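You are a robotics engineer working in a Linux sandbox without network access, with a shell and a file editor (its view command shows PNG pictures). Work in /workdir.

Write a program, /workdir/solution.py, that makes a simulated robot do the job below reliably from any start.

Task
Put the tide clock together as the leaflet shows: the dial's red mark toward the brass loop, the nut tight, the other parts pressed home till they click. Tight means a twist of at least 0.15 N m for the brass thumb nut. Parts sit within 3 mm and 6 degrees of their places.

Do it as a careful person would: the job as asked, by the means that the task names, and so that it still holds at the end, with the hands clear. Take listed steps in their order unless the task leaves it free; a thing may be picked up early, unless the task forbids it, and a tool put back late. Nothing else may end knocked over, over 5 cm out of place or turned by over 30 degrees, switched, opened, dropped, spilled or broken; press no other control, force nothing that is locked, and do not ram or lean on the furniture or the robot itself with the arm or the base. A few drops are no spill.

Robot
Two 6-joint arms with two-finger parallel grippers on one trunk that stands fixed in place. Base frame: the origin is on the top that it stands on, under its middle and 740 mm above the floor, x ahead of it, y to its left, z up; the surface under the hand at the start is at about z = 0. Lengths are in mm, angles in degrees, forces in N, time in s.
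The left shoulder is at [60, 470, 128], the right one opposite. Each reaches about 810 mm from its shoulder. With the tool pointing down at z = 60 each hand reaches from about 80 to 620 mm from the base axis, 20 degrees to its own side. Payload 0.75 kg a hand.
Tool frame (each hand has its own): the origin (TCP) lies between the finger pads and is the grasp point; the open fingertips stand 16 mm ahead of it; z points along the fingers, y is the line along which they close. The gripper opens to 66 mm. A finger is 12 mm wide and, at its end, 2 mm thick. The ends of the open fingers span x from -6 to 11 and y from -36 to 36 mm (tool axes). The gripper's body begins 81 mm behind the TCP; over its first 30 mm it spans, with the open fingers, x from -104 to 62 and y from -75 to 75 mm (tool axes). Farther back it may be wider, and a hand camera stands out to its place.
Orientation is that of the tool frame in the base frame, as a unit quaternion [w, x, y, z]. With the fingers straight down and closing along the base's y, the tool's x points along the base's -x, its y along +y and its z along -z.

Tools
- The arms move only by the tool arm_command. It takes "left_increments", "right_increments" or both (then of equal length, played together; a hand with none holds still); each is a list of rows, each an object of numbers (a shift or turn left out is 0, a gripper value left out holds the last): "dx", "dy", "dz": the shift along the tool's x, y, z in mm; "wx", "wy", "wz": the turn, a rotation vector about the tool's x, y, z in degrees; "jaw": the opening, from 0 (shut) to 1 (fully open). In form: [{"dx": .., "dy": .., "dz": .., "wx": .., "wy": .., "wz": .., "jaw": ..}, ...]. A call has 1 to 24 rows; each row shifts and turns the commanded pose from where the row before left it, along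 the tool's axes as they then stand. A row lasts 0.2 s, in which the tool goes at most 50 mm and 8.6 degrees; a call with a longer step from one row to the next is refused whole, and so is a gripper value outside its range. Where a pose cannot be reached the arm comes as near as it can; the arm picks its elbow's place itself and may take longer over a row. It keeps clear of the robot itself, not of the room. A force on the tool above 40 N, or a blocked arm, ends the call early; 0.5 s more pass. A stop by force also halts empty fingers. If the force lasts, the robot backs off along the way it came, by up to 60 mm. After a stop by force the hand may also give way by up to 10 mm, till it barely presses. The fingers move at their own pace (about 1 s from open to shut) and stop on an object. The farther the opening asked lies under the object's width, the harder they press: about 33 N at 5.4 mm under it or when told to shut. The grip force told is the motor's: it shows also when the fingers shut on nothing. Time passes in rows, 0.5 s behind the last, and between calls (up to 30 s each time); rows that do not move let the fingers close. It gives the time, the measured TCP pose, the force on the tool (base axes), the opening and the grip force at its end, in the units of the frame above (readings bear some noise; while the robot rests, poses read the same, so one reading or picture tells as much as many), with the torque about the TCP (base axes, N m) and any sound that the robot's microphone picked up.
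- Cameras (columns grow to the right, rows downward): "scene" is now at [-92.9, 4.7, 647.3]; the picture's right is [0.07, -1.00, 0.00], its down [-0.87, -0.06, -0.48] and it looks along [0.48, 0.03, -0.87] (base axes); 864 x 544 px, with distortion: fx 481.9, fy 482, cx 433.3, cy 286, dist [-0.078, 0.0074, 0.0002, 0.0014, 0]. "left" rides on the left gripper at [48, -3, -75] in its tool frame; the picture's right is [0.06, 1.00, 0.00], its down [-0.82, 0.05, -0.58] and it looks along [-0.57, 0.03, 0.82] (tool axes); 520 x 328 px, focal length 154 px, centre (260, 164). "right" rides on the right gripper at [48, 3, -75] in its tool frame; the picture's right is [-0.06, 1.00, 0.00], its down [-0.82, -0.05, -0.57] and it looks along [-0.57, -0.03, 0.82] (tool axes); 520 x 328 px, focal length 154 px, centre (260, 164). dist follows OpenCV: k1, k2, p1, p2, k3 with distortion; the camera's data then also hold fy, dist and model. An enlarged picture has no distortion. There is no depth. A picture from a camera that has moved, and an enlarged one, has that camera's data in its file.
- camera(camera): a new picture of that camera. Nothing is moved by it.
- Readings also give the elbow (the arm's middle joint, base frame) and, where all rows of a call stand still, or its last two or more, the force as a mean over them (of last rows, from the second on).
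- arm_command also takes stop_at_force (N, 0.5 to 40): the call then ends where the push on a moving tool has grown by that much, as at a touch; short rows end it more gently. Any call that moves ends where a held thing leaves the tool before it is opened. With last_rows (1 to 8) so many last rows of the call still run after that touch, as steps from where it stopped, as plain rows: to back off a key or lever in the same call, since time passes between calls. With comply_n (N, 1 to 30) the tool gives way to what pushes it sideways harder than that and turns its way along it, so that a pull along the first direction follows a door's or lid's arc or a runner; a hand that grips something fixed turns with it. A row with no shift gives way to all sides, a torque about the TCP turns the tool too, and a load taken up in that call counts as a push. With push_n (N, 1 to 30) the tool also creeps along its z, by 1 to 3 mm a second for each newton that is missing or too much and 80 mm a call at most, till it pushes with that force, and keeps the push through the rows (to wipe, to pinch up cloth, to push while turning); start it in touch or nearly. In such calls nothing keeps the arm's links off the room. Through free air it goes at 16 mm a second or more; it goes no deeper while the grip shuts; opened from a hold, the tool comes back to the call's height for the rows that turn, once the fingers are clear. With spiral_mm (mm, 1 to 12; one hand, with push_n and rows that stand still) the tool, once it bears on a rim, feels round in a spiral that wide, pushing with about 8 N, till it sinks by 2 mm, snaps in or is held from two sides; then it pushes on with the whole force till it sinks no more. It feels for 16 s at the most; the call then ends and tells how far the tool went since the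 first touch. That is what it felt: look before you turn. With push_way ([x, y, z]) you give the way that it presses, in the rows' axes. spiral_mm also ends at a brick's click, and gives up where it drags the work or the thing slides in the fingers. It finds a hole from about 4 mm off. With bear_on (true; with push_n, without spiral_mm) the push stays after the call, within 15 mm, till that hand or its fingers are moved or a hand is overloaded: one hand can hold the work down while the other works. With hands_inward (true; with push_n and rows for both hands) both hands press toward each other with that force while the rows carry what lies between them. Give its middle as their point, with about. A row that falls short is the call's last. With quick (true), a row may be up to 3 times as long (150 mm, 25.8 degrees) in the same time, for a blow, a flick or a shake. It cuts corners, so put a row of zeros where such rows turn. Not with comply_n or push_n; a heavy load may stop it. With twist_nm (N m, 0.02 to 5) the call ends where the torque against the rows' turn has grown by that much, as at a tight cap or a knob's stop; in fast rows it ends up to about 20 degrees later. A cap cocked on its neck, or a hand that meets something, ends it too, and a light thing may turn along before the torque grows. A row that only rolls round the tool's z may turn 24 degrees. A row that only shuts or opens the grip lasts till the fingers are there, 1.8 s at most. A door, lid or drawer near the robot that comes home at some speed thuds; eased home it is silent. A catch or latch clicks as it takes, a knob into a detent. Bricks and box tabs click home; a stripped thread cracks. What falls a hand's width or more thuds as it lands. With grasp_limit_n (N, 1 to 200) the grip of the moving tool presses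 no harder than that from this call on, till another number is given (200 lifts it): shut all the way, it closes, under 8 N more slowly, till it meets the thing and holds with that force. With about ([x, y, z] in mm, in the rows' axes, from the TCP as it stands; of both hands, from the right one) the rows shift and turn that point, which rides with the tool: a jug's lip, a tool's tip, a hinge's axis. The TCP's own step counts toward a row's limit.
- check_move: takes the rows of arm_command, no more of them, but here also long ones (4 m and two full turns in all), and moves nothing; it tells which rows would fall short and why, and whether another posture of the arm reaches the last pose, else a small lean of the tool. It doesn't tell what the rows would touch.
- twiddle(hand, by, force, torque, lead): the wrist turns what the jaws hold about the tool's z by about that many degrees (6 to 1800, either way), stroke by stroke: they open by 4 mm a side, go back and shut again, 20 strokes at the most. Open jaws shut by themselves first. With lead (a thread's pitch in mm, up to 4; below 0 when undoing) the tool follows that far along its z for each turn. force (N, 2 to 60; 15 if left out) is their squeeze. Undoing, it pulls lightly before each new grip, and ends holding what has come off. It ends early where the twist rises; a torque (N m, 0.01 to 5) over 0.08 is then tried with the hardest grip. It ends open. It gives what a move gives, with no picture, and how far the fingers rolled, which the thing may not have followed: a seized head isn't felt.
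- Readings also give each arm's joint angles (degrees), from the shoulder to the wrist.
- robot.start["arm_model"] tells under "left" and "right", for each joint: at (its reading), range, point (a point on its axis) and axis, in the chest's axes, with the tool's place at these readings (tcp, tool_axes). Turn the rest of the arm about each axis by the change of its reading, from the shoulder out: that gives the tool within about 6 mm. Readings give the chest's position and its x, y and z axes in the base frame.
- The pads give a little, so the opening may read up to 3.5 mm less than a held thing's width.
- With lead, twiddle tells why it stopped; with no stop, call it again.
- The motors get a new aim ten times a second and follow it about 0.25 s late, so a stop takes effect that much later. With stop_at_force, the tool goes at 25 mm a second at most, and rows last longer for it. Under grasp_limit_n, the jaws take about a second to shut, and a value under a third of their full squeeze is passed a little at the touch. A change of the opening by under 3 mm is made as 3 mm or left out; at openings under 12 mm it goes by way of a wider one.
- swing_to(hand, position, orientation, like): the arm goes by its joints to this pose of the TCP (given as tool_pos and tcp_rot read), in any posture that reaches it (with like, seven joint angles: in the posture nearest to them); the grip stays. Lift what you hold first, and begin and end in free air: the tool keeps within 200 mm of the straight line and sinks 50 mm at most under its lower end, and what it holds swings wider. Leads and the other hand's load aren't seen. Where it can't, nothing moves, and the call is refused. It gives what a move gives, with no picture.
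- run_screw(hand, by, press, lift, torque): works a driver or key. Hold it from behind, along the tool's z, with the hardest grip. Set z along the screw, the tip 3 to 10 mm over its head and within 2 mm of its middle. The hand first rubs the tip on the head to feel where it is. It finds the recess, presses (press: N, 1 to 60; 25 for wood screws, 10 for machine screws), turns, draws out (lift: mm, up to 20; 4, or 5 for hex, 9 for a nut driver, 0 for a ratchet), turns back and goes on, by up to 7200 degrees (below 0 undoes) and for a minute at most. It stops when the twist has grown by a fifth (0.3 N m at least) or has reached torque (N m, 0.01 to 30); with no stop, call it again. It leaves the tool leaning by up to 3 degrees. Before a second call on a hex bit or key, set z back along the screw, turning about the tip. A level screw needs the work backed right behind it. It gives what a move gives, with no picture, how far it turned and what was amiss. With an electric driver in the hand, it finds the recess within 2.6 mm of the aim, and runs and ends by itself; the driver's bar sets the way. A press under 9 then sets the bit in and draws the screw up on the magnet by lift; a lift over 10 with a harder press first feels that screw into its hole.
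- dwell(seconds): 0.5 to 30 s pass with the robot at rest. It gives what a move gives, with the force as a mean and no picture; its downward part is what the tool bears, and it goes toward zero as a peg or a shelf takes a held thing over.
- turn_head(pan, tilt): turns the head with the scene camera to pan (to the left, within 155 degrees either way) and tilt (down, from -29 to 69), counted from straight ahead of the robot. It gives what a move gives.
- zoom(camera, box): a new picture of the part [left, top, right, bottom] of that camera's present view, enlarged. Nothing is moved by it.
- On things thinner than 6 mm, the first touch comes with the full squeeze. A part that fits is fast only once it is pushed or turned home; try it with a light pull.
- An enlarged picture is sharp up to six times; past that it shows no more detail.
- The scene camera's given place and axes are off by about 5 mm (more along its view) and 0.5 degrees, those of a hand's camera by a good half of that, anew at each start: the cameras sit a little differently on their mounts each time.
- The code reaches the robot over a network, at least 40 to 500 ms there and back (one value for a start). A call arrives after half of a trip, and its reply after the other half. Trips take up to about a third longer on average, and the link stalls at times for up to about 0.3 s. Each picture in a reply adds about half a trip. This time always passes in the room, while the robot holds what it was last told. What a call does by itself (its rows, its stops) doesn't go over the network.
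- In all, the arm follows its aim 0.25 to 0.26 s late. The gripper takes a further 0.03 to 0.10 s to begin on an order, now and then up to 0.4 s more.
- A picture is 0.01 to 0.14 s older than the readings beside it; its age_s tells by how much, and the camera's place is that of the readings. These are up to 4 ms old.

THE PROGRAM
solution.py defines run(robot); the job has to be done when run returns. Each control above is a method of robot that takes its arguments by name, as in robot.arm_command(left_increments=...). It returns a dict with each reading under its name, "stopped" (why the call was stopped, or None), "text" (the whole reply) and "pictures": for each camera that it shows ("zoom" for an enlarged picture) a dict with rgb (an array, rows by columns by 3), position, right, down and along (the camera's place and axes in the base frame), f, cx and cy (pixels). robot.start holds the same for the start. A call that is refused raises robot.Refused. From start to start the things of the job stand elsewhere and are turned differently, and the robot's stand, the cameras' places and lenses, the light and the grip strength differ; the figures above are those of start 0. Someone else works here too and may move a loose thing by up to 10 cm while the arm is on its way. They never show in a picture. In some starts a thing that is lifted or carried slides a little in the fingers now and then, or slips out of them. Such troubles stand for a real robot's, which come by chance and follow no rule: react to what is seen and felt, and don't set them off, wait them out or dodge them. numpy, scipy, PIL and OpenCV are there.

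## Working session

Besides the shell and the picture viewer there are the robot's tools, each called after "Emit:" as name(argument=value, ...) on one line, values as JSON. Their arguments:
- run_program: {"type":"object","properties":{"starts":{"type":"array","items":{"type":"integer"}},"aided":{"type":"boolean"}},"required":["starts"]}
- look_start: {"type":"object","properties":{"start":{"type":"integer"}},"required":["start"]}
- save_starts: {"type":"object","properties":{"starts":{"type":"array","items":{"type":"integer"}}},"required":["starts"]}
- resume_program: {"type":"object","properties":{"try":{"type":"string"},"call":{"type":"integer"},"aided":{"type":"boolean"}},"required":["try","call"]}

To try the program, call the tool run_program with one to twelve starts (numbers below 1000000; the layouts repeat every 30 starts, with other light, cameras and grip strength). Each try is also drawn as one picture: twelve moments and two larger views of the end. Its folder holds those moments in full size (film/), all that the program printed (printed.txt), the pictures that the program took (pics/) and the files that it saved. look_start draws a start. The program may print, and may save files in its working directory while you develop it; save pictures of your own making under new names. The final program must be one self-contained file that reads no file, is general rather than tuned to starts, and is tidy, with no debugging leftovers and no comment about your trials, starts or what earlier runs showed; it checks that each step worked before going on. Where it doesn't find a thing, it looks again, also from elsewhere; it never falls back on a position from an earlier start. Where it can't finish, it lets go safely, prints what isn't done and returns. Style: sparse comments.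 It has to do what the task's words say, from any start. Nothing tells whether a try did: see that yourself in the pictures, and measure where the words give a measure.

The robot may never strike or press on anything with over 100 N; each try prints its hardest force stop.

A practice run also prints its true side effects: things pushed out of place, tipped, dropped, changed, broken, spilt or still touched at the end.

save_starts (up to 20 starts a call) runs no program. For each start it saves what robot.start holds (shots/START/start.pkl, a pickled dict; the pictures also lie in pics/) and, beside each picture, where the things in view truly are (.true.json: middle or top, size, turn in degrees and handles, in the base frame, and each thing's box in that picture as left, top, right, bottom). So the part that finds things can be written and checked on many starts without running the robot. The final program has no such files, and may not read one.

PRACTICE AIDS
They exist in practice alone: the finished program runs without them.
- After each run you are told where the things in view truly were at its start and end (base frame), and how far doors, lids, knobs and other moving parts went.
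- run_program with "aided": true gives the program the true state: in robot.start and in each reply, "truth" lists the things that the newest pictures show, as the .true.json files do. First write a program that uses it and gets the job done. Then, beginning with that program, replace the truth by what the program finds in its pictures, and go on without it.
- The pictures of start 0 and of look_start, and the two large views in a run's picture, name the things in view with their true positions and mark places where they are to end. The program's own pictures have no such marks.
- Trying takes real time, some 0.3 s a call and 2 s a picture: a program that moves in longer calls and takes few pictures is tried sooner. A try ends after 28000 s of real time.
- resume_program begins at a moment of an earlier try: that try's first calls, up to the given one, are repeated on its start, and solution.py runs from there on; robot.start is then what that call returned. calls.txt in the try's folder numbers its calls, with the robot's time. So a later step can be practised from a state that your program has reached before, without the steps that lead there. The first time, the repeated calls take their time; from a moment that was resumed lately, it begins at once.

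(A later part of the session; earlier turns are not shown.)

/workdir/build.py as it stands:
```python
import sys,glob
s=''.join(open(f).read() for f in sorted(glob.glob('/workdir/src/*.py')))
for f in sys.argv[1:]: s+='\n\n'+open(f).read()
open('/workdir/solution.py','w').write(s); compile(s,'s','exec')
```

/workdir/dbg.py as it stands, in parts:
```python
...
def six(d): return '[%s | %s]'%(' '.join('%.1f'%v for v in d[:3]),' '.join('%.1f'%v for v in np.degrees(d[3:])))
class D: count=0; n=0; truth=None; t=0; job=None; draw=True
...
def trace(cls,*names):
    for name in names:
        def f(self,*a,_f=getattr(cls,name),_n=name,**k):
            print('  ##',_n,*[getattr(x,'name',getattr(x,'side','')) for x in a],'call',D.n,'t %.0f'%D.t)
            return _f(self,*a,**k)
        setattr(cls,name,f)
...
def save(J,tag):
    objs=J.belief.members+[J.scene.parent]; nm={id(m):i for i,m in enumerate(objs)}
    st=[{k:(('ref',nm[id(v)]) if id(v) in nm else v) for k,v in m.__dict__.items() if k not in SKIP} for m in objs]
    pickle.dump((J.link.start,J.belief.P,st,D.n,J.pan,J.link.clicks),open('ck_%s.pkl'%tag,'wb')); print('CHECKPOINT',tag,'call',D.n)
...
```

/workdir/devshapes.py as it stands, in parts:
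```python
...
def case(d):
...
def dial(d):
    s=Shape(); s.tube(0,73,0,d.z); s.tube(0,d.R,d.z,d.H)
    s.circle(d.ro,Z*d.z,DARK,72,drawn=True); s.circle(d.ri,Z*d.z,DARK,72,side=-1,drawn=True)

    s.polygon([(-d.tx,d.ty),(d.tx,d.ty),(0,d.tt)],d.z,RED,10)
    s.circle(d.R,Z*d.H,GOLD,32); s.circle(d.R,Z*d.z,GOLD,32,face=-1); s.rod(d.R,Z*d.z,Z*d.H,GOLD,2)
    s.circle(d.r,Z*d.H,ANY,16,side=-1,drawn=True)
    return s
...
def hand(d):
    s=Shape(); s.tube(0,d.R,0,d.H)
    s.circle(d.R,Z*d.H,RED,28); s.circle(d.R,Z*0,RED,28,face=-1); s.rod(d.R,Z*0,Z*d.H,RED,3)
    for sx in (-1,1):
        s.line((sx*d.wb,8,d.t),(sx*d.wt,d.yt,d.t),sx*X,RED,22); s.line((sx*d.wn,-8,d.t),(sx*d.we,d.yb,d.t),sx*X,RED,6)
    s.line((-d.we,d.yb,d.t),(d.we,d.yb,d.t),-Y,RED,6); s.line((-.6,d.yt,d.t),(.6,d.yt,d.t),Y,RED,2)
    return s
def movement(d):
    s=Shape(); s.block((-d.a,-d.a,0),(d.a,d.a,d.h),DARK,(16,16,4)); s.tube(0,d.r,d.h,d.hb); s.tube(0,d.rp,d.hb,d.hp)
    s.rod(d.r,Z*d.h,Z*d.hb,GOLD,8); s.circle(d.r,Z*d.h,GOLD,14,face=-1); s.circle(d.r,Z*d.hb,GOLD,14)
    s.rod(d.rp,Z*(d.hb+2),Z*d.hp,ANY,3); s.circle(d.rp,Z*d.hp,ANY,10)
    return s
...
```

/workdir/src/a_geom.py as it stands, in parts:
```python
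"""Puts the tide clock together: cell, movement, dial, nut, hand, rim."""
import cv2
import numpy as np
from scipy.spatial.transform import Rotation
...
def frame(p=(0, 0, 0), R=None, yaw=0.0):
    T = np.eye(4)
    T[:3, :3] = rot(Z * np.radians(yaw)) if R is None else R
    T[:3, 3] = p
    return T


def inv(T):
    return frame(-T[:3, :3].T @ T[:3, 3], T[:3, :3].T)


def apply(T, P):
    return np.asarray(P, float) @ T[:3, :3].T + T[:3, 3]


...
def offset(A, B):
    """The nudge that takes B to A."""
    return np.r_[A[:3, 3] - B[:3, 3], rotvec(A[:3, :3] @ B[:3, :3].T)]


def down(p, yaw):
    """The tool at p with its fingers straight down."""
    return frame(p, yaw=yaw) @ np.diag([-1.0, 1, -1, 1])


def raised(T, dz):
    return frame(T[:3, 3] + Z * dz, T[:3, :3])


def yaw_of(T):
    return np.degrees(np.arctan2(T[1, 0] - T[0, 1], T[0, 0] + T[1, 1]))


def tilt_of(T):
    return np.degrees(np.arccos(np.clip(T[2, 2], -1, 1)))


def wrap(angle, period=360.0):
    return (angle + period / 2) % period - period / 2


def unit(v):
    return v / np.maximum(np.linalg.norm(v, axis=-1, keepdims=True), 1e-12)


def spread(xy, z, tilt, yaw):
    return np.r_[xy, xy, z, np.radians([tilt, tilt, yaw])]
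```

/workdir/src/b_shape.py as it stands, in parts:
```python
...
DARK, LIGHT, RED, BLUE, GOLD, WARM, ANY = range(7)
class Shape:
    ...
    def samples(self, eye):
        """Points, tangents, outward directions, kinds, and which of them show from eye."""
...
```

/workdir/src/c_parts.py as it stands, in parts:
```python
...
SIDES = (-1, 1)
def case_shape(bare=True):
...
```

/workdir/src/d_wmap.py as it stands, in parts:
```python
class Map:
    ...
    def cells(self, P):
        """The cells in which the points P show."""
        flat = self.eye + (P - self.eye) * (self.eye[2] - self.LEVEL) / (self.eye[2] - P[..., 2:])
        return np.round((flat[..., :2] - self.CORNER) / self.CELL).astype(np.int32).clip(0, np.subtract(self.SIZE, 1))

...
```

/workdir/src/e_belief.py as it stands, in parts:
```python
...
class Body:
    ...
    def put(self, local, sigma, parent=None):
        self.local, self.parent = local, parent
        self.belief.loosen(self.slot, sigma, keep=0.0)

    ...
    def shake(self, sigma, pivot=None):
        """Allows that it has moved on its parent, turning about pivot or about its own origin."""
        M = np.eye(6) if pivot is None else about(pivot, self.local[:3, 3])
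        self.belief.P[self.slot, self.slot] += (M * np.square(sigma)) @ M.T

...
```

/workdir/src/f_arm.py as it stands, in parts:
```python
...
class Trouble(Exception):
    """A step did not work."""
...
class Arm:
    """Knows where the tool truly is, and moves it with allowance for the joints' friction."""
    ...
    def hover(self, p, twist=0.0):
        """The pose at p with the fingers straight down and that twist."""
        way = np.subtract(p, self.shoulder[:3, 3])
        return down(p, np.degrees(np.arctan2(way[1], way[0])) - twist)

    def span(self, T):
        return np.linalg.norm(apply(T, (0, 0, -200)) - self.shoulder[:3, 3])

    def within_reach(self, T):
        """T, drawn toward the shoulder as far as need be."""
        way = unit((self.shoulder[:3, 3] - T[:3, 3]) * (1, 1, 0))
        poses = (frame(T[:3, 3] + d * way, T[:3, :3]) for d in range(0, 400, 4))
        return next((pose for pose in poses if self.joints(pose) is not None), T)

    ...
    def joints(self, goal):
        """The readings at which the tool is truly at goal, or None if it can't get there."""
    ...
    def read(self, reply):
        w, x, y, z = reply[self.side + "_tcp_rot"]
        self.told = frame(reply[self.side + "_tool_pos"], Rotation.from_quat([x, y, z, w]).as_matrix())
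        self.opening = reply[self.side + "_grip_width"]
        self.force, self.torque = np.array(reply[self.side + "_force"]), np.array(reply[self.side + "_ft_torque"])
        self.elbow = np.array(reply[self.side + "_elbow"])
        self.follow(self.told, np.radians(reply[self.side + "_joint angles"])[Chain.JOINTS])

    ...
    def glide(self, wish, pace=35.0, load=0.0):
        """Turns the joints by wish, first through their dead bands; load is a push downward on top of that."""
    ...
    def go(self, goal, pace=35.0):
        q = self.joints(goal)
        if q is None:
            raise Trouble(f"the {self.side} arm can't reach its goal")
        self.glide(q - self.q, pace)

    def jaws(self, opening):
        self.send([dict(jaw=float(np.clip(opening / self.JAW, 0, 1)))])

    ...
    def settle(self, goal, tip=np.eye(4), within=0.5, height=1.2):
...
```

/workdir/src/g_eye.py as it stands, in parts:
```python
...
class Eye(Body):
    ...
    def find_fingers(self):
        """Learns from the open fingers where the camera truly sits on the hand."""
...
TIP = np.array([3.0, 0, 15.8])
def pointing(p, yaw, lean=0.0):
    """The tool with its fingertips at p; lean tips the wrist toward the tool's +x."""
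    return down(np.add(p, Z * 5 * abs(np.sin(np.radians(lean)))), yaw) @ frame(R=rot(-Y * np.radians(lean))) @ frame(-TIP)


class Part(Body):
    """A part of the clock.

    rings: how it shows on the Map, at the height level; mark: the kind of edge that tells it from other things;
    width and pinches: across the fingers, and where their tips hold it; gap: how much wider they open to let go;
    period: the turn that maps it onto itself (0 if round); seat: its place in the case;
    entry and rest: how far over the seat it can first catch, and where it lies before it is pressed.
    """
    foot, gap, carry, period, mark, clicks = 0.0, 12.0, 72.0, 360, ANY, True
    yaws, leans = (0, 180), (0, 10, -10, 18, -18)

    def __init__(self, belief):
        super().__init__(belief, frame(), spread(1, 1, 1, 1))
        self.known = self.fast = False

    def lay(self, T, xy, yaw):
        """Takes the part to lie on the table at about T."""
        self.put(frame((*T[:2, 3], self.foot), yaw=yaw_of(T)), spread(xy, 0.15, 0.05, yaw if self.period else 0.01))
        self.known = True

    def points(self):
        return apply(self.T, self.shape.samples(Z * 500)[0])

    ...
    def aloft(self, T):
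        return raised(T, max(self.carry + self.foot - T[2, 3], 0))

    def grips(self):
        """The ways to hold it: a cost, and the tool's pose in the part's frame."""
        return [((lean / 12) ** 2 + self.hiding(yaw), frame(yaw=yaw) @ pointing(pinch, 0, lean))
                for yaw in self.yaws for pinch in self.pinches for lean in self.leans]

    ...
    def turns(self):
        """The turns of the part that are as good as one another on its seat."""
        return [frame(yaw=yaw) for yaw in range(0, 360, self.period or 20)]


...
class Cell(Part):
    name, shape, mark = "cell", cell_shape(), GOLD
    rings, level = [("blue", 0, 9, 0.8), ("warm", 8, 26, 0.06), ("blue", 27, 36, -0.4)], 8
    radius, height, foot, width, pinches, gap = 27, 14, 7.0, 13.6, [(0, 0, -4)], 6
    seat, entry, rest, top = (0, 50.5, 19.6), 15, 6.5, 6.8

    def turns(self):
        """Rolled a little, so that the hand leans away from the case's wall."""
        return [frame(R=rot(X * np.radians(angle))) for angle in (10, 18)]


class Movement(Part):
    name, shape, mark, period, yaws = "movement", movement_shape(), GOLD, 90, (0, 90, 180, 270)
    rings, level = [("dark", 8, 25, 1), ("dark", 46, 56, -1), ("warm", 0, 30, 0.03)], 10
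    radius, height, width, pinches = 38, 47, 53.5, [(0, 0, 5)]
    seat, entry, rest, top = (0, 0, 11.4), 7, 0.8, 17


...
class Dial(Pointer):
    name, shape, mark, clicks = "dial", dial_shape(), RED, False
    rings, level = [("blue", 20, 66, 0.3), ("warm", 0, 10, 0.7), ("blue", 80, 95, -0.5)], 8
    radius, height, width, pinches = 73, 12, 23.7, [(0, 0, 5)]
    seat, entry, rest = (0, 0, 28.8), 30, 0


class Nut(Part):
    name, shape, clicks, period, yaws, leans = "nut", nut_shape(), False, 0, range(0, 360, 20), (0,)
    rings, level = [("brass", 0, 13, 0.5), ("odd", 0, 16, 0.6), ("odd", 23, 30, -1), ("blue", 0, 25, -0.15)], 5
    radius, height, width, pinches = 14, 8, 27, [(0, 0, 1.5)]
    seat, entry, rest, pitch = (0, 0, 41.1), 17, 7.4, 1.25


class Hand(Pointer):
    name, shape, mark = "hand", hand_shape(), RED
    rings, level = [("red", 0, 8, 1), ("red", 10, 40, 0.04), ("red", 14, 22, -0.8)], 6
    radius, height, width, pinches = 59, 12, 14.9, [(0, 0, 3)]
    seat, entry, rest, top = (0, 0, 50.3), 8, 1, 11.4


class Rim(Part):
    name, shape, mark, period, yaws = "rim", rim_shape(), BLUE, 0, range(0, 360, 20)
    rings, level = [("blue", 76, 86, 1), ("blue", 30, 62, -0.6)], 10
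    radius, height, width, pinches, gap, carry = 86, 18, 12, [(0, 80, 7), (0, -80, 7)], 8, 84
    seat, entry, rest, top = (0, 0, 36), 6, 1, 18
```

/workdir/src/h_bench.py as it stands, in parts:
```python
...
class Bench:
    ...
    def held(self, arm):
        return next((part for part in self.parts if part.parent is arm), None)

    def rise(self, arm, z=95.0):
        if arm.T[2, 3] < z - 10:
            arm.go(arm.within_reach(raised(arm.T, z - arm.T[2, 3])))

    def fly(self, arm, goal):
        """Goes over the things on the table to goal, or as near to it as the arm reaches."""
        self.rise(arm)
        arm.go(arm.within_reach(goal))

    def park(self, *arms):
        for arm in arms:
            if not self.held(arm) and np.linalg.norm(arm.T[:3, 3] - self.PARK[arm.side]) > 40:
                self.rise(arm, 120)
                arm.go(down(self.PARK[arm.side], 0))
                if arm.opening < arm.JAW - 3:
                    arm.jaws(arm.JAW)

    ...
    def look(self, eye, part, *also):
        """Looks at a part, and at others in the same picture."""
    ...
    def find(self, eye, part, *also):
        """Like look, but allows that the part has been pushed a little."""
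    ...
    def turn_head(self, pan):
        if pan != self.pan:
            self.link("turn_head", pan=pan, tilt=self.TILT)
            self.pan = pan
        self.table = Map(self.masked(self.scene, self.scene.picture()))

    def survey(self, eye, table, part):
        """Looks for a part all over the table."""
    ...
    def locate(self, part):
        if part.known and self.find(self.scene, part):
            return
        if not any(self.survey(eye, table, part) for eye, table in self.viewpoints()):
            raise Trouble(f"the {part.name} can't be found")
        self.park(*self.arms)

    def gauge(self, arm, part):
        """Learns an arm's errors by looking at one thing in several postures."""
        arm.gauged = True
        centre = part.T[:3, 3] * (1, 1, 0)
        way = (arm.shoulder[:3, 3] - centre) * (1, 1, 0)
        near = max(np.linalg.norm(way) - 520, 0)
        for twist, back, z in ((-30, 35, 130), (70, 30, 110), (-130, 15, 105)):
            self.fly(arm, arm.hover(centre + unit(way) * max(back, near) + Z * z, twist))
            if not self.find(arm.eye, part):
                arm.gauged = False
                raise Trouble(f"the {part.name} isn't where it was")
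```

```bash
cd /workdir && python3 - <<'EOF'
p='src/g_eye.py'; s=open(p).read()
s=s.replace("self.shape.samples(Z * 500)[0]","self.shape.samples(np.array([9.0, 9, 500]))[0]")
s=s.replace("entry and rest: how far over the seat it can first catch, and where it lies before it is pressed.","gates: heights over the seat, each just above where it could catch; rest: where it lies before it is made fast.")
s=s.replace("seat, entry, rest, top = (0, 50.5, 19.6), 15, 6.5, 6.8","seat, gates, rest, top = (0, 50.5, 19.6), (13,), 6.5, 6.8")
s=s.replace("seat, entry, rest, top = (0, 0, 11.4), 7, 0.8, 17","seat, gates, rest, top = (0, 0, 11.4), (9,), 0.8, 17")
s=s.replace("seat, entry, rest = (0, 0, 28.8), 30, 0","seat, gates, rest = (0, 0, 28.8), (32, 22.5), 0")
s=s.replace("seat, entry, rest, pitch = (0, 0, 41.1), 17, 7.4, 1.25","seat, gates, rest, pitch = (0, 0, 41.1), (19, 10), 7.4, 1.25")
s=s.replace("seat, entry, rest, top = (0, 0, 50.3), 8, 1, 11.4","seat, gates, rest, top = (0, 0, 50.3), (10,), 1, 11.4")
s=s.replace("seat, entry, rest, top = (0, 0, 36), 6, 1, 18","seat, gates, rest, top = (0, 0, 36), (8,), 1, 18")
s=s.replace("14, 8, 27, [(0, 0, 1.5)]","14, 8, 27, [(-2, 0, 1.5)]")
s=s.replace("foot, gap, carry, period, mark, clicks = 0.0, 12.0, 72.0, 360, ANY, True","foot, gap, carry, twist, period, mark, clicks = 0.0, 12.0, 72.0, 0.0, 360, ANY, True")
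s=s.replace("seat, gates, rest, pitch = (0, 0, 41.1), (19, 10), 7.4, 1.25","seat, gates, rest, pitch, twist = (0, 0, 41.1), (19, 10), 7.4, 1.25, -150")
open(p,'w').write(s)
EOF
cat > src/i_job.py <<'EOF'


# ---------------------------------------------------------------- planning

Miss = namedtuple("Miss", "aside height tilt yaw")
Plan = namedtuple("Plan", "cost arm grip target")


class Planner(Bench):
    """Chooses arms, grips and places to put things down."""
    BODY = [(x, y, -81) for x in (-104, -21, 62) for y in (-75, 0, 75)]
    MAST = (-20, 0)

    def seat(self, part):
        T = self.case.T @ frame(part.seat)
        if part in (self.dial, self.nut, self.hand):
            T[:2, 3] = self.movement.T[:2, 3]
        return T

    def miss(self, part):
        T = inv(self.seat(part)) @ part.T
        tilt = np.degrees(np.arcsin(abs(T[2, 0]))) if part is self.cell else tilt_of(T)
        yaw = wrap(np.degrees(np.arctan2(T[1, 0], T[0, 0])), part.period) if part.period else 0.0
        return Miss(np.hypot(*T[:2, 3]), T[2, 3], tilt, yaw)

    def placed(self, part):
        """Whether a part lies on its seat, or is ready to be made fast there."""
        miss = self.miss(part)
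        return part.known and miss.aside < 2.5 and abs(miss.height) < part.rest + 2 and miss.tilt < 5 and abs(miss.yaw) < 3.5

    def effort(self, arm, T, twist=0.0):
        """How awkward a pose is: twisted, stretched, or close to the robot's own parts."""
        q = arm.joints(T)
        if q is None:
            return np.inf
        roll, body = arm.sense * np.degrees(q[5]), apply(T, self.BODY)[:, :2]
        crowd = [max(room - np.linalg.norm(body - xy, axis=1).min(), 0) / 10
                 for xy, room in ((arm.shoulder[:2, 3], 90), (self.MAST, 60))]
        return ((roll - twist) / 120) ** 2 + (roll / 160) ** 8 + (max(arm.span(T) - 560, 0) / 20) ** 2 + np.square(crowd).sum()

    def plan(self, part, start, targets, clear):
        """The best way to take a part from start to one of the targets, coming in at the height clear over it."""
        room, best = self.table.room(part.points()), Plan(np.inf, None, None, None)
        for arm in self.arms:
            known = {}
            for cost, G in part.grips():
                T = start @ G
                tips = apply(T, [(0, side * (part.width / 2 + 14), 10) for side in SIDES])
                cost += self.effort(arm, raised(T, 25)) + (np.maximum(16 - room[tuple(self.table.cells(tips).T)], 0) ** 2).sum() / 16
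                if cost > best.cost or arm.joints(T) is None:
                    continue
                for target in targets:
                    goal = raised(target, clear) @ G
                    key = tuple(np.round(goal, 2).flat)
                    if key not in known:
                        known[key] = self.effort(arm, goal, part.twist)
                    swing = np.hypot(*G[:2, 3]) * wrap(yaw_of(target) - yaw_of(start)) / 4000
                    best = min(best, Plan(cost + known[key] + swing ** 2, arm, G, target), key=lambda plan: plan.cost)
        return best

    def plan_to_seat(self, part, start):
        return self.plan(part, start, [self.seat(part) @ turn for turn in part.turns()], part.gates[0] + 6)

    def spots(self, part):
        """Free places on the table, those that suit both arms first, each with the part's possible poses."""
        xy, spots = self.table.xy, []
        far = np.max([np.linalg.norm(xy - arm.shoulder[:2, 3], axis=-1) for arm in self.arms], axis=0)
        far[(self.table.room(part.points()) < part.radius + 18) | (np.abs(xy[..., 0] - 250) > 110)] = np.inf
        while len(spots) < 6 and np.isfinite(far.min()):
            at = xy[np.unravel_index(np.argmin(far), far.shape)]
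            spots.append([frame((*at, part.foot), yaw=yaw_of(part.T) + yaw) for yaw in range(0, 360, 20)])
            far[np.linalg.norm(xy - at, axis=-1) < 50] = np.inf
        return spots

    def plan_relay(self, part, limit):
        """A first leg after which the part gets to its seat at a cost under limit, or None."""
        best = None
        for targets in self.spots(part):
            first = self.plan(part, part.T, targets, 20)
            if first.cost < limit:
                total = first.cost + self.plan_to_seat(part, first.target).cost
                if total < limit:
                    best, limit = first, total
            if limit < 5:
                break
        return best


# ---------------------------------------------------------------- the job

class Job(Planner):
    WAIT = {"left": (230, 400, 115), "right": (200, -280, 115)}
    WOUND = 160.0
    TIGHT = 0.24

    def grasp(self, arm, part, T):
        """Shuts the fingers on a part at the tool pose T."""
        arm.settle(T, within=0.6)
        arm.jaws(0)
        if abs(arm.opening - part.width + 1) > 3.5:
            arm.jaws(part.width + part.gap)
            raise Trouble(f"the fingers missed the {part.name}")
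        local = inv(arm.T) @ part.T
        pinch = min(apply(local @ frame(yaw=yaw), part.pinches)[:, 1] for yaw in [0]) if False else None
        if part is not self.rim:
            local[1, 3] = 0
        part.put(local, spread(0.6, 0.6, 1, 1 if part.period else 0.01), arm)

    def regard(self, arm, part):
        """Finds how a held part lies in the fingers now."""
        if arm.opening < part.width - 6:
            raise Trouble(f"the {part.name} has slipped out")
        droop = 3.5 if part is self.rim else 0.5
        for shift, turn in ((0.4, 1.0), (3.0, 8.0)):
            part.shake(np.r_[shift, 0.15, shift, np.radians([droop, turn, turn / 3])], (0, 0, 10))
            if self.look(arm.eye, part):
                return
        raise Trouble(f"the {part.name} can't be made out in the fingers")

    def pick(self, arm, part, G):
        self.park(*[other for other in self.arms if other is not arm])
        if not arm.gauged:
            self.gauge(arm, self.case if arm is self.left else self.rim)
        self.fly(arm, part.aloft(part.T) @ G)
        for height, pace in ((22, 25), (5, 10)):
            if not self.find(arm.eye, part):
                raise Trouble(f"the {part.name} isn't where it was")
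            if height > 5:
                arm.jaws(part.width + (part.gap if part.parent else 16))
            arm.go(raised(part.T @ G, height), pace)
        arm.step(raised(part.T @ G, 2))
        lift = part.gates[0] + 4 if part.parent else 25
        self.grasp(arm, part, part.T @ G)
        arm.go(raised(arm.T, lift), 10)
        self.regard(arm, part)

    def carry(self, arm, part, target):
        """Takes a held part to a height over target, keeping away from what stands behind the case."""
        self.fly(arm, part.aloft(part.T) @ inv(part.local))
        beyond = part.T[0, 3] - self.case.T[0, 3]
        if beyond > 20:
            self.fly(arm, frame(-X * beyond) @ arm.T)
        self.fly(arm, part.aloft(target) @ inv(part.local))

    def lower(self, arm, goal, tip=np.eye(4), floor=-2.0):
        """Steps tip down over goal until it meets something or is at floor; gives its height."""
        stuck, clicks, height = 0, self.link.clicks, offset(arm.T @ tip, goal)[2]
        for _ in range(40):
            if stuck == 2 or height < floor + 0.8 or self.link.clicks > clicks:
                break
            arm.step(raised(goal, max(height - 2.5, floor)), tip)
            before, height = height, offset(arm.T @ tip, goal)[2]
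            stuck = stuck + 1 if arm.force[2] > 3.5 and before - height < 0.5 else 0
        return height

    def set_down(self, arm, part, target):
        self.carry(arm, part, target)
        self.regard(arm, part)
        arm.go(raised(target, 7) @ inv(part.local), 15)
        self.lower(arm, target, part.local, -1.0)
        T = part.T
        arm.jaws(part.width + part.gap)
        part.lay(T, 1.5, 2)
        arm.go(raised(arm.T, 20), 8)

    def sight(self, arm):
        """Finds the case from over it."""
        part = self.held(arm)
        self.case.shake(spread(0.3, 0, 0, 0.3))
        inside = [other for other in (self.movement, self.dial) if other.parent is self.case]
        if part is not self.dial and self.find(arm.eye, self.case, *inside[-1:]):
            return True
        return self.find(self.scene, self.case, *[part] if part is self.dial else [])

    def approach(self, arm, part):
        """Brings a held part over the case, wherever that is by now; gives the turn in which it will go on."""
        for _ in range(3):
            costs = [self.effort(arm, raised(self.seat(part) @ turn, part.gates[0] + 2) @ inv(part.local), part.twist)
                     + (np.hypot(*part.local[:2, 3]) * wrap(yaw_of(self.seat(part) @ turn) - yaw_of(part.T)) / 4000) ** 2
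                     for turn in part.turns()]
            if not np.isfinite(min(costs)):
                break
            turn = part.turns()[np.argmin(costs)]
            self.carry(arm, part, self.seat(part) @ turn)
            if self.sight(arm):
                return turn
            self.fly(arm, arm.hover(self.WAIT[arm.side], arm.twist))
            self.locate(self.case)
        raise Trouble(f"the {part.name} can't be brought over the case as it is held")

    def insert(self, arm, part):
        """Sets a held part on its seat, feeling round a little if it catches."""
        turn = self.approach(arm, part)
        self.regard(arm, part)
        arm.go(arm.within_reach(raised(self.seat(part) @ turn, part.gates[0] + 5) @ inv(part.local)), 20)
        gates = part.gates
        for k in range(8):
            if not self.sight(arm):
                raise Trouble("the case isn't where it was")
            self.regard(arm, part)
            aside = 0.45 * k ** 0.5 * (k > 1) * np.array([np.cos(2.4 * k), np.sin(2.4 * k), 0])
            goal = frame(aside) @ self.seat(part) @ turn
            for gate, floor in zip(gates, gates[1:] + (-2,)):
                arm.settle(raised(goal, gate), part.local)
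                height = self.lower(arm, goal, part.local, floor)
                if height > max(floor, part.rest) + 1.4:
                    break
            else:
                return
            gates = (height + 2.5,) + tuple(gate for gate in part.gates if gate < height - 2)
            arm.glide(np.zeros(6))
            arm.step(raised(part.T, 2.5), part.local)
        raise Trouble(f"the {part.name} doesn't go onto its seat")

    def push(self, arms, loads, depth):
        """Bears down harder and harder until something clicks or the hands have sunk by depth."""
        clicks, starts = self.link.clicks, [arm.T for arm in arms]
        for load, (arm, start) in product(loads, zip(arms, starts)):
            sunk = start[2, 3] - arm.T[2, 3]
            if self.link.clicks > clicks or sunk > depth:
                break
            arm.step(raised(start, -sunk - 0.7), load=load)
        for arm in arms:
            arm.glide(np.zeros(6))

    def release(self, arm, part):
        """Lets go of a part on the case."""
        local = inv(self.case.T) @ part.T
        arm.jaws(part.width + part.gap)
        self.case.shake(spread(1.2, 0, 0, 1))
        part.put(local, spread(1, 1, 1.5, 1.5 if part.period else 0.01), self.case)

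    def withdraw(self, arm, part):
        """Lifts the empty hand off the case and looks at the part that it has left there."""
        arm.go(arm.within_reach(raised(arm.T, 15)), 5)
        self.rise(arm, 100)
        arm.jaws(arm.JAW)
        if self.find(arm.eye, self.case):
            part.known = bool(self.find(arm.eye, part))

    def press(self, part):
        """Presses a placed part home with the fingertips; the rim needs a hand on either side."""
        top = part.T[:3, 3] + Z * part.top
        if part is self.rim:
            ways = [unit((arm.shoulder[:3, 3] - top) * (1, 1, 0)) for arm in self.arms]
            way = unit(ways[0] - ways[1])
            hands = [(arm, pointing(top + 75 * out, np.degrees(np.arctan2(-out[1], -out[0])), 28))
                     for arm, out in ((self.right, -way), (self.left, way))]
        else:
            hands = [min(((arm, pointing(top, yaw_of(self.case.T) + yaw, lean)) for arm in self.arms
                          for yaw in range(0, 360, 90) for lean in part.leans),
                         key=lambda hand: self.effort(hand[0], raised(hand[1], 30)) + (180 - tilt_of(hand[1])) / 10)]
        for arm, T in hands:
            if not arm.gauged:
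                self.gauge(arm, self.case)
                self.park(arm)
        for arm, T in hands:
            before = part.T
            self.fly(arm, raised(T, 45))
            if not self.find(arm.eye, self.case, part):
                raise Trouble("the case isn't where it was")
            T[:3, 3] += (part.T - before)[:3, 3]
            arm.jaws(26 if part is self.movement else 0)
            arm.go(raised(T, 9), 10)
            arm.settle(raised(T, 3.5), within=0.7)
        for height, (arm, T) in product((1.5, 0, -1), hands):
            arm.step(raised(T, height))
        arms = [arm for arm, _ in hands]
        self.push(arms, np.arange(5, 22, 3) if part is self.rim else np.arange(6, 31, 4), part.rest + 3)
        part.shake(spread(0.3, part.rest, 1, 0.5))
        for arm in arms:
            arm.go(arm.within_reach(raised(arm.T, 20)), 8)
        self.park(*arms[:-1])
        self.withdraw(arms[-1], part)

    def take_nut(self, arm):
        """Winds the open hand back and grips the nut on the spindle; gives the torque of the bare wrist."""
        arm.roll(-self.WOUND - 10 - arm.twist)
        idle = []
        for _ in range(3 if self.miss(self.nut).height < 1.3 else 1):
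            arm.roll(4)
            idle.append(arm.roll_torque)
        if not (self.sight(arm) and self.find(arm.eye, self.nut)):
            raise Trouble("the nut isn't where it was")
        self.grasp(arm, self.nut, arm.hover(self.nut.T[:3, 3] + Z * (TIP[2] - 4), arm.twist) @ frame(-0.7 * X))
        return np.mean(idle)

    def leave_nut(self, arm, height, doubt):
        arm.glide(np.zeros(6))
        self.release(arm, self.nut)
        self.nut.put(inv(self.case.T) @ raised(self.seat(self.nut), height), spread(0.3, doubt, 0.2, 0.01), self.case)
        self.dial.shake(spread(0.1, 0, 0, 1))

    def screw(self, arm):
        """Runs the held nut down, stroke by stroke, until it is just short of the dial."""
        nut = self.nut
        for _ in range(14):
            height = self.miss(nut).height
            angle = np.clip((height - 0.45) / nut.pitch * 360, 0, self.WOUND - arm.twist)
            if np.hypot(*nut.local[:2, 3]) > 2.2 or tilt_of(arm.T) < 176:
                angle = 0
            elif height > nut.rest - 0.8:
                arm.step(frame(self.seat(nut)[:3, 3] + Z * (height - 0.5), yaw=yaw_of(nut.T)), nut.local, 4)
            arm.roll(angle)
            height -= angle / 360 * nut.pitch
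            self.leave_nut(arm, height, 0.6)
            if height < 0.8:
                return
            self.take_nut(arm)
        raise Trouble("the nut doesn't go down")

    def tighten(self, arm, idle):
        """Turns the held nut in small steps, bearing on it so that the case stands still."""
        arm.glide(np.zeros(6), load=8)
        peak, rising, top = 0.0, 0.0, arm.T[2, 3]
        while arm.twist < self.WOUND and peak < self.TIGHT and rising < 40 and top - arm.T[2, 3] < 2.2:
            step = 4 if peak > 0.09 else 10
            arm.roll(step)
            peak, rising = max(peak, arm.roll_torque - idle), rising + step * (peak > 0.12)
            self.nut.fast = peak > self.TIGHT - 0.03
        self.leave_nut(arm, 0.0, 0.6)

    def fasten_nut(self):
        over = self.nut.T[:3, 3] + Z * 45
        arm = min(self.arms, key=lambda arm: self.effort(arm, arm.hover(over)))
        if not arm.gauged:
            self.gauge(arm, self.case)
        self.fly(arm, arm.hover(over + Z * 8, -self.WOUND))
        if not (self.sight(arm) and self.find(arm.eye, self.nut)):
            raise Trouble("the nut isn't where it was")
        arm.jaws(self.nut.width + self.nut.gap)
        arm.go(arm.hover(self.nut.T[:3, 3] + Z * (TIP[2] + 2), -self.WOUND), 10)
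        idle = self.take_nut(arm)
        if self.miss(self.nut).height > 1.0:
            self.screw(arm)
        else:
            self.tighten(arm, idle)
        self.withdraw(arm, self.nut)

    def bring(self, part):
        """Takes a part to its seat, or to where the other arm can take it there."""
        plan = self.plan_to_seat(part, part.T)
        relay = self.plan_relay(part, plan.cost - 6) if plan.cost > 9 else None
        if not (relay or plan.arm):
            raise Trouble(f"the {part.name} is out of reach")
        _, arm, G, target = relay or plan
        self.pick(arm, part, G)
        if relay:
            return self.set_down(arm, part, target)
        clicks = self.link.clicks
        self.insert(arm, part)
        if part is self.nut:
            self.screw(arm)
        else:
            if part.clicks and part is not self.rim and self.link.clicks == clicks:
                self.push([arm], (5, 10, 14, 18, 21), self.miss(part).height + 1.5)
            else:
                arm.glide(np.zeros(6))
            self.release(arm, part)
        self.withdraw(arm, part)

    def recover(self):
        """Frees the hands after a step that went wrong."""
        for arm in self.arms:
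            part = self.held(arm)
            if part and arm.opening < part.width - 6:
                part.put(part.T, spread(1, 1, 1, 1))
                part.known = False
            elif part and self.placed(part):
                self.release(arm, part)
            elif part:
                self.rise(arm, 110)
                self.turn_head(self.pan)
                targets = [target for spot in self.spots(part) for target in spot]
                self.set_down(arm, part, min(targets, key=lambda T: self.effort(arm, raised(T, 20) @ inv(part.local))))

    def install(self, part):
        """Looks at how things stand and does the next thing, until the part is fast in its place."""
        clicks = self.link.clicks
        for _ in range(10):
            try:
                self.recover()
                self.park(*self.arms)
                self.turn_head(self.pan)
                self.locate(self.case)
                if not (self.placed(part) and part.parent is self.case):
                    self.locate(part)
                    clicks = self.link.clicks
                    self.bring(part)
                elif part.fast or part is self.dial or part.clicks and self.link.clicks > clicks:
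                    part.fast = True
                    return
                elif part is self.nut:
                    self.fasten_nut()
                else:
                    self.press(part)
            except Trouble as trouble:
                print(f"{part.name}: {trouble}")
        raise Trouble(f"the {part.name} could not be fitted")

    def prepare(self):
        self.park(*self.arms)
        for arm in self.arms:
            arm.eye.find_fingers()
        self.turn_head(self.PANS[0])
        for part in (self.case, self.dial, self.rim, self.movement, self.cell, self.hand, self.nut):
            self.survey(self.scene, self.table, part)

    def assemble(self):
        for part in self.parts[1:]:
            if not part.fast:
                self.install(part)
            if part is self.dial:
                self.case.shape = case_shape(bare=False)


def run(robot):
    job = Job(robot)
    try:
        job.prepare()
        job.assemble()
    except Trouble as trouble:
        print("Not done:", trouble)
EOF
python3 - <<'EOF'
p='/workdir/src/i_job.py'; s=open(p).read()
s=s.replace("        pinch = min(apply(local @ frame(yaw=yaw), part.pinches)[:, 1] for yaw in [0]) if False else None\n","")
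open(p,'w').write(s)
p='/workdir/src/a_geom.py'; s=open(p).read()
s=s.replace("import cv2\n","from collections import namedtuple\nfrom itertools import product\n\nimport cv2\n")
open(p,'w').write(s)
EOF
cat >> dbg.py <<'EOF'
trace(Job,'pick','set_down','insert','press','release','withdraw','screw','tighten','take_nut','fasten_nut','bring','approach')
def _install(self,part,_f=Job.install):
    D.job=self; print('=====',part.name); save(self,part.name); _f(self,part); print('  DONE',part.name,'miss',np.array(self.miss(part)),'call',D.n,'t %.0f'%D.t,'real %.0f'%(time.time()-T0))
Job.install=_install; T0=time.time()
def _plan(self,part,start,targets,clear,_f=Planner.plan):
    p=_f(self,part,start,targets,clear)
    print('    plan',part.name,np.round(start[:2,3]),'->',np.round(targets[0][:2,3]),'cost %.1f'%p.cost,*([p.arm.side,'lean %.0f'%(180-tilt_of(p.grip)),'twists',[round(p.arm.sense*np.degrees(p.arm.joints(T@p.grip)[5])) for T in (start,raised(p.target,clear))],'span %.0f'%p.arm.span(raised(p.target,clear)@p.grip)] if p.arm else []))
    return p
Planner.plan=_plan
def _step(self,goal,tip=np.eye(4),load=0.0,_f=Arm.step):
    _f(self,goal,tip,load); print('      step',D.n,self.side[0],six(offset(self.T@tip,goal)),'z %.1f'%(self.T@tip)[2,3],'F',self.force,*(['load',load] if load else []))
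Arm.step=_step
def _roll(self,a,_f=Arm.roll):
    _f(self,a); print('      roll',D.n,'%.0f twist %.0f tq %.3f'%(a,self.twist,self.roll_torque),'F',self.force,'z %.1f w %.1f'%(self.T[2,3],self.opening))
Arm.roll=_roll
def _grasp(self,arm,part,T,_f=Job.grasp):
    try: _f(self,arm,part,T)
    finally: print('    grasp',part.name,arm.opening,six(offset(arm.T,T)))
Job.grasp=_grasp
def _regard(self,arm,part,_f=Job.regard):
    b=part.local; _f(self,arm,part); print('    held',six(offset(part.local,b)),'w',arm.opening)
Job.regard=_regard
EOF
python3 build.py dbg.py
```

```text
(no output)
```

Emit:
run_program(starts=[3,10], aided=true)

```text
start 3: the program ran to its end; ended at 499 s after 353 calls; force stops 0; side effects: none; picture: runs/027_start3/film.png
truly, at the start (base frame, mm): tide clock case middle [348.0, 89.0, 21.0], turned -81.0 degrees; tide dial middle [380.0, 390.0, 6.0], turned 22.0 degrees; clock cell middle [119.0, 189.0, 7.0], turned -149.0 degrees; clock movement middle [286.0, 242.0, 23.0], turned -140.0 degrees; brass thumb nut middle [99.0, -3.0, 4.0], turned -82.0 degrees; red clock hand middle [148.0, -189.0, 6.0], turned 86.0 degrees; blue clock rim middle [341.0, -163.0, 9.0], turned -84.0 degrees; cell cradle middle [205.0, -65.0, 7.0], turned -90.0 degrees; leaflet middle [589.0, 70.0, 133.0], turned -90.0 degrees; green hopper middle [405.0, -325.0, 25.0], turned -90.0 degrees; white sleeve middle [310.0, -340.0, 11.0], turned -90.0 degrees; grounds tray middle [210.0, -359.0, 19.0], turned -180.0 degrees; cone burr middle [320.0, -420.0, 13.0], turned -90.0 degrees
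truly, at the end (base frame, mm): tide clock case middle [463.0, 413.0, 22.0], turned 50.0 degrees; tide dial middle [374.0, 379.0, 6.0], turned 13.0 degrees; clock cell middle [436.0, 435.0, 23.0], turned 51.0 degrees; clock movement middle [286.0, 242.0, 23.0], turned -140.0 degrees; brass thumb nut middle [99.0, -3.0, 4.0], turned -82.0 degrees; red clock hand middle [148.0, -189.0, 6.0], turned 86.0 degrees; blue clock rim middle [341.0, -163.0, 9.0], turned -84.0 degrees; grounds tray middle [210.0, -359.0, 19.0], turned -180.0 degrees; white sleeve middle [310.0, -340.0, 11.0], turned -90.0 degrees; cone burr middle [320.0, -420.0, 13.0], turned -90.0 degrees; green hopper middle [405.0, -325.0, 25.0], turned -90.0 degrees; ring burr middle [410.0, -420.0, 10.0], turned -90.0 degrees; cell cradle middle [205.0, -65.0, 7.0], turned -90.0 degrees; leaflet middle [589.0, 70.0, 133.0], turned -90.0 degrees; table mill box middle [370.0, -540.0, 95.0], turned -90.0 degrees
 14
      step 315 l [-1.4 0.2 0.5 | 0.2 1.0 0.0] z 37.8 F [-2.5  1.7 19.6] load 18
      step 316 l [-1.4 0.0 0.7 | 0.4 1.1 0.0] z 37.8 F [-2.8  0.  24.7] load 22
      step 317 l [-1.4 0.0 0.6 | 0.4 1.2 -0.1] z 37.7 F [-2.8  0.7 28.9] load 26
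      step 318 l [-1.3 0.0 0.5 | 0.3 1.2 -0.1] z 37.5 F [-3.5  0.5 30. ] load 30
  ## withdraw left cell call 320 t 455
    look 87 left case sup 0.83 mark 0.71 n 333 chi 4 [0.0 0.2 0.1 | -0.0 0.1 -0.1] at [480.  403.5   0.4] 50.1  TRUE [475. 402.  -1.] 50.0 1
    look 88 left cell sup 0.93 mark 0.88 n 82 chi 5 [-0.6 0.0 1.5 | 0.3 -0.2 0.2] at [440.5 435.7  24.4] 50.9  TRUE [436. 434.  12.] 51.0 157
  ## locate case call 328 t 465
    look 89 scene case sup 0.64 mark 0.65 n 339 chi 5 [-0.2 0.1 -0.0 | -0.0 0.0 -0.0] at [479.9 403.6   0.3] 50.1  TRUE [475. 402.  -1.] 50.0 1
  ## press cell call 329 t 465
    look 90 left case sup 0.81 mark 0.78 n 301 chi 5 [-0.2 -0.2 0.3 | -0.1 0.1 -0.0] at [479.7 403.3   0.6] 50.1  TRUE [475. 402.  -1.] 50.0 1
    look 91 left cell sup 0.86 mark 0.96 n 72 chi 3 [-0.0 -0.3 -0.1 | -0.2 0.3 0.0] at [440.5 435.6  24.3] 50.8  TRUE [436. 434.  12.] 51.0 157
      step 334 l [1.0 -0.1 1.3 | -0.1 -0.2 -0.1] z 51.7 F [0.2 0.  1.6]
      step 335 l [-1.3 0.3 -0.4 | 0.0 0.6 0.1] z 50.0 F [-1.2  0.5  0.2]
      step 336 l [0.6 -0.0 0.0 | 0.0 0.1 0.2] z 50.4 F [ 1.5  0.  -1.3]
      step 337 l [1.3 -0.0 1.8 | -0.1 -0.1 0.0] z 50.2 F [-0.1  0.2  1.3]
      step 338 l [0.2 -0.2 0.3 | -0.0 0.4 0.0] z 47.2 F [-0.4 -0.3  1.5]
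      step 339 l [0.5 -0.2 0.9 | -0.0 0.4 0.0] z 46.8 F [-0.6 -0.3  0.9]
      step 340 l [-0.6 0.2 -2.6 | 0.0 0.4 0.0] z 43.5 F [0.7 0.5 1.3] load 6
      step 341 l [-1.4 0.2 -4.4 | 0.1 0.5 0.0] z 38.4 F [ 0.8 -0.2  5.9] load 10
      step 342 l [-1.3 0.2 0.3 | 0.1 0.5 0.0] z 38.0 F [-2.4  0.5 18. ] load 14
      step 343 l [-1.3 0.1 0.6 | 0.1 0.5 0.0] z 37.9 F [-2.7  0.1 21.3] load 18
      step 344 l [-1.1 0.1 0.5 | 0.1 0.5 0.0] z 37.7 F [-5.7  0.6 24.5] load 22
      step 345 l [-1.0 0.0 0.6 | 0.1 0.5 0.0] z 37.6 F [-3.   0.7 29. ] load 26
      step 346 l [-1.0 0.0 0.6 | 0.1 0.6 0.0] z 37.5 F [-4.5  0.4 32.8] load 30
  ## withdraw left cell call 348 t 494
    look 92 left case sup 0.81 mark 0.23 n 329 chi 10 [-0.5 0.8 0.1 | 0.1 0.1 -0.0] at [479.5 404.4   0.4] 50.1  TRUE [474. 403.  -1.] 50.0 1
    look 93 left cell sup 0.80 mark 0.77 n 82 chi 5 [0.5 0.5 -2.0 | 0.1 -0.2 -0.4] at [441.1 436.4  22.3] 50.4  TRUE [436. 435.  12.] 51.0 157
Not done: the cell could not be fitted

start 10: the program ran to its end; ended at 429 s after 336 calls; force stops 0; side effects: none; picture: runs/027_start10/film.png
truly, at the start (base frame, mm): tide clock case middle [412.0, 14.0, 21.0], turned -95.0 degrees; tide dial middle [389.0, 299.0, 6.0], turned -155.0 degrees; clock cell middle [211.0, -35.0, 7.0], turned 105.0 degrees; clock movement middle [235.0, 68.0, 23.0], turned -44.0 degrees; brass thumb nut middle [229.0, 187.0, 4.0], turned -53.0 degrees; red clock hand middle [253.0, -208.0, 6.0], turned 96.0 degrees; blue clock rim middle [403.0, -197.0, 9.0], turned -87.0 degrees; cell cradle middle [255.0, -115.0, 7.0], turned -90.0 degrees; leaflet middle [639.0, 20.0, 133.0], turned -90.0 degrees; green hopper middle [455.0, -375.0, 25.0], turned -90.0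 degrees; white sleeve middle [360.0, -390.0, 11.0], turned -90.0 degrees; grounds tray middle [260.0, -409.0, 19.0], turned -180.0 degrees; cone burr middle [370.0, -470.0, 13.0], turned -90.0 degrees; ring burr middle [460.0, -470.0, 10.0], turned -90.0 degrees
truly, at the end (base frame, mm): tide clock case middle [412.0, 14.0, 21.0], turned -95.0 degrees; tide dial middle [389.0, 299.0, 6.0], turned -155.0 degrees; clock cell middle [238.0, -7.0, 7.0], turned -30.0 degrees; clock movement middle [235.0, 68.0, 23.0], turned -44.0 degrees; brass thumb nut middle [229.0, 187.0, 4.0], turned -53.0 degrees; red clock hand middle [253.0, -208.0, 6.0], turned 96.0 degrees; blue clock rim middle [403.0, -197.0, 9.0], turned -87.0 degrees; cell cradle middle [255.0, -115.0, 7.0], turned -90.0 degrees; grounds tray middle [260.0, -409.0, 19.0], turned -180.0 degrees; white sleeve middle [360.0, -390.0, 11.0], turned -90.0 degrees; cone burr middle [370.0, -470.0, 13.0], turned -90.0 degrees; green hopper middle [455.0, -375.0, 25.0], turned -90.0 degrees; ring burr middle [460.0, -470.0, 10.0], turned -90.0 degrees; leaflet middle [639.0, 20.0, 133.0], turned -90.0 degrees; table mill box middle [420.0, -590.0, 95.0], turned -90.0 degrees
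6 | -1.2 -0.2 0.1] z 29.4 F [-1.6  3.6  6.6]
    grasp cell 20.0 [1.0 0.1 -0.6 | -0.2 -0.1 0.2]
cell: the fingers missed the cell
  ## locate case call 308 t 393
    look 67 scene case sup 0.92 mark 0.97 n 395 chi 0 [-0.0 0.0 0.0 | 0.0 0.0 0.0] at [394.6  14.1   0.1] -95.0  TRUE [397.  15.   0.] -95.0 0
  ## locate cell call 309 t 393
    look 68 scene cell sup 0.00 mark 0.00 n 82 chi 0 [0.0 0.0 0.0 | -0.0 0.0 -0.0] at [211.2 -47.3   7. ] -34.3 BAD TRUE [224. -32.  -3.] -32.0 130
    look 69 scene cell sup 0.91 mark 0.81 n 82 chi 10 [10.6 14.6 -0.0 | 0.0 0.0 2.0] at [221.8 -32.7   7. ] -32.3  TRUE [224. -32.  -3.] -32.0 130
  ## bring cell call 311 t 393
    plan cell [222. -33.] -> [445.  10.] cost 0.5 left lean 0 twists [-41, 33] span 569
  ## pick left cell  call 311 t 393
    look 70 left cell sup 0.89 mark 1.00 n 82 chi 1 [-0.1 -0.0 0.2 | 0.0 0.0 0.0] at [221.7 -32.8   7.2] -32.3  TRUE [224. -32.  -3.] -32.0 130
    look 71 left cell sup 0.99 mark 1.00 n 70 chi 4 [0.2 -0.2 -0.5 | -0.1 -0.0 -0.0] at [222.  -33.    6.5] -32.3  TRUE [224. -32.  -3.] -32.0 130
      step 318 l [-2.5 -4.4 8.2 | -1.0 -0.3 -0.0] z 29.0 F [-0.4 -5.  12.3]
      step 319 l [-2.8 -4.9 10.0 | -1.2 -0.2 -0.1] z 28.8 F [-0.2 -2.4 11.5]
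      step 320 l [-1.8 -3.4 10.4 | -1.0 -0.4 -0.4] z 29.2 F [ 0.  -3.3 12.9]
      step 321 l [-1.4 -2.7 10.5 | -1.1 -0.5 0.1] z 29.3 F [-0.4  0.  10.5]
      step 322 l [-1.4 -2.7 10.5 | -1.1 -0.4 0.2] z 29.3 F [-1.9  3.2  9. ]
      step 323 l [-1.5 -2.8 10.5 | -1.0 -0.4 0.1] z 29.3 F [-0.9  2.7  9.8]
      step 324 l [-2.0 -3.3 10.5 | -1.2 -0.2 0.1] z 29.3 F [-2.1  0.  10.6]
      step 325 l [-2.0 -3.2 10.5 | -1.1 -0.4 -0.3] z 29.3 F [-1.5 -3.3 11.1]
      step 326 l [-1.8 -3.0 10.4 | -1.0 -0.4 -0.1] z 29.2 F [ 0.3 -4.  12.9]
      step 327 l [-1.9 -3.2 10.5 | -1.4 -0.4 -0.3] z 29.2 F [-0.5 -4.2 12.9]
      step 328 l [-1.2 -2.7 10.4 | -1.1 -0.4 -0.0] z 29.2 F [-1.2  2.3  7.6]
      step 329 l [-1.1 -2.6 10.3 | -1.0 -0.3 -0.1] z 29.1 F [-2.3  2.6  9.8]
      step 330 l [-1.4 -3.1 10.3 | -1.1 -0.3 -0.0] z 29.1 F [-1.6  0.3  9.2]
      step 331 l [-1.7 -3.6 10.5 | -1.0 -0.4 -0.3] z 29.2 F [-0.5 -1.3 12.5]
      step 332 l [-2.7 -5.5 9.6 | -1.5 -0.5 -0.4] z 28.4 F [-0.7 -5.2  9.4]
      step 333 l [-3.1 -5.6 9.2 | -1.5 -0.5 -0.4] z 28.0 F [ 0.9 -7.4 11.6]
      step 334 l [-2.4 3.3 -2.0 | 0.8 0.2 -0.0] z 16.8 F [-0.4  2.5  0. ]
    grasp cell 20.0 [-0.7 4.8 -2.5 | 1.1 0.6 0.2]
cell: the fingers missed the cell
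Not done: the cell could not be fitted
```

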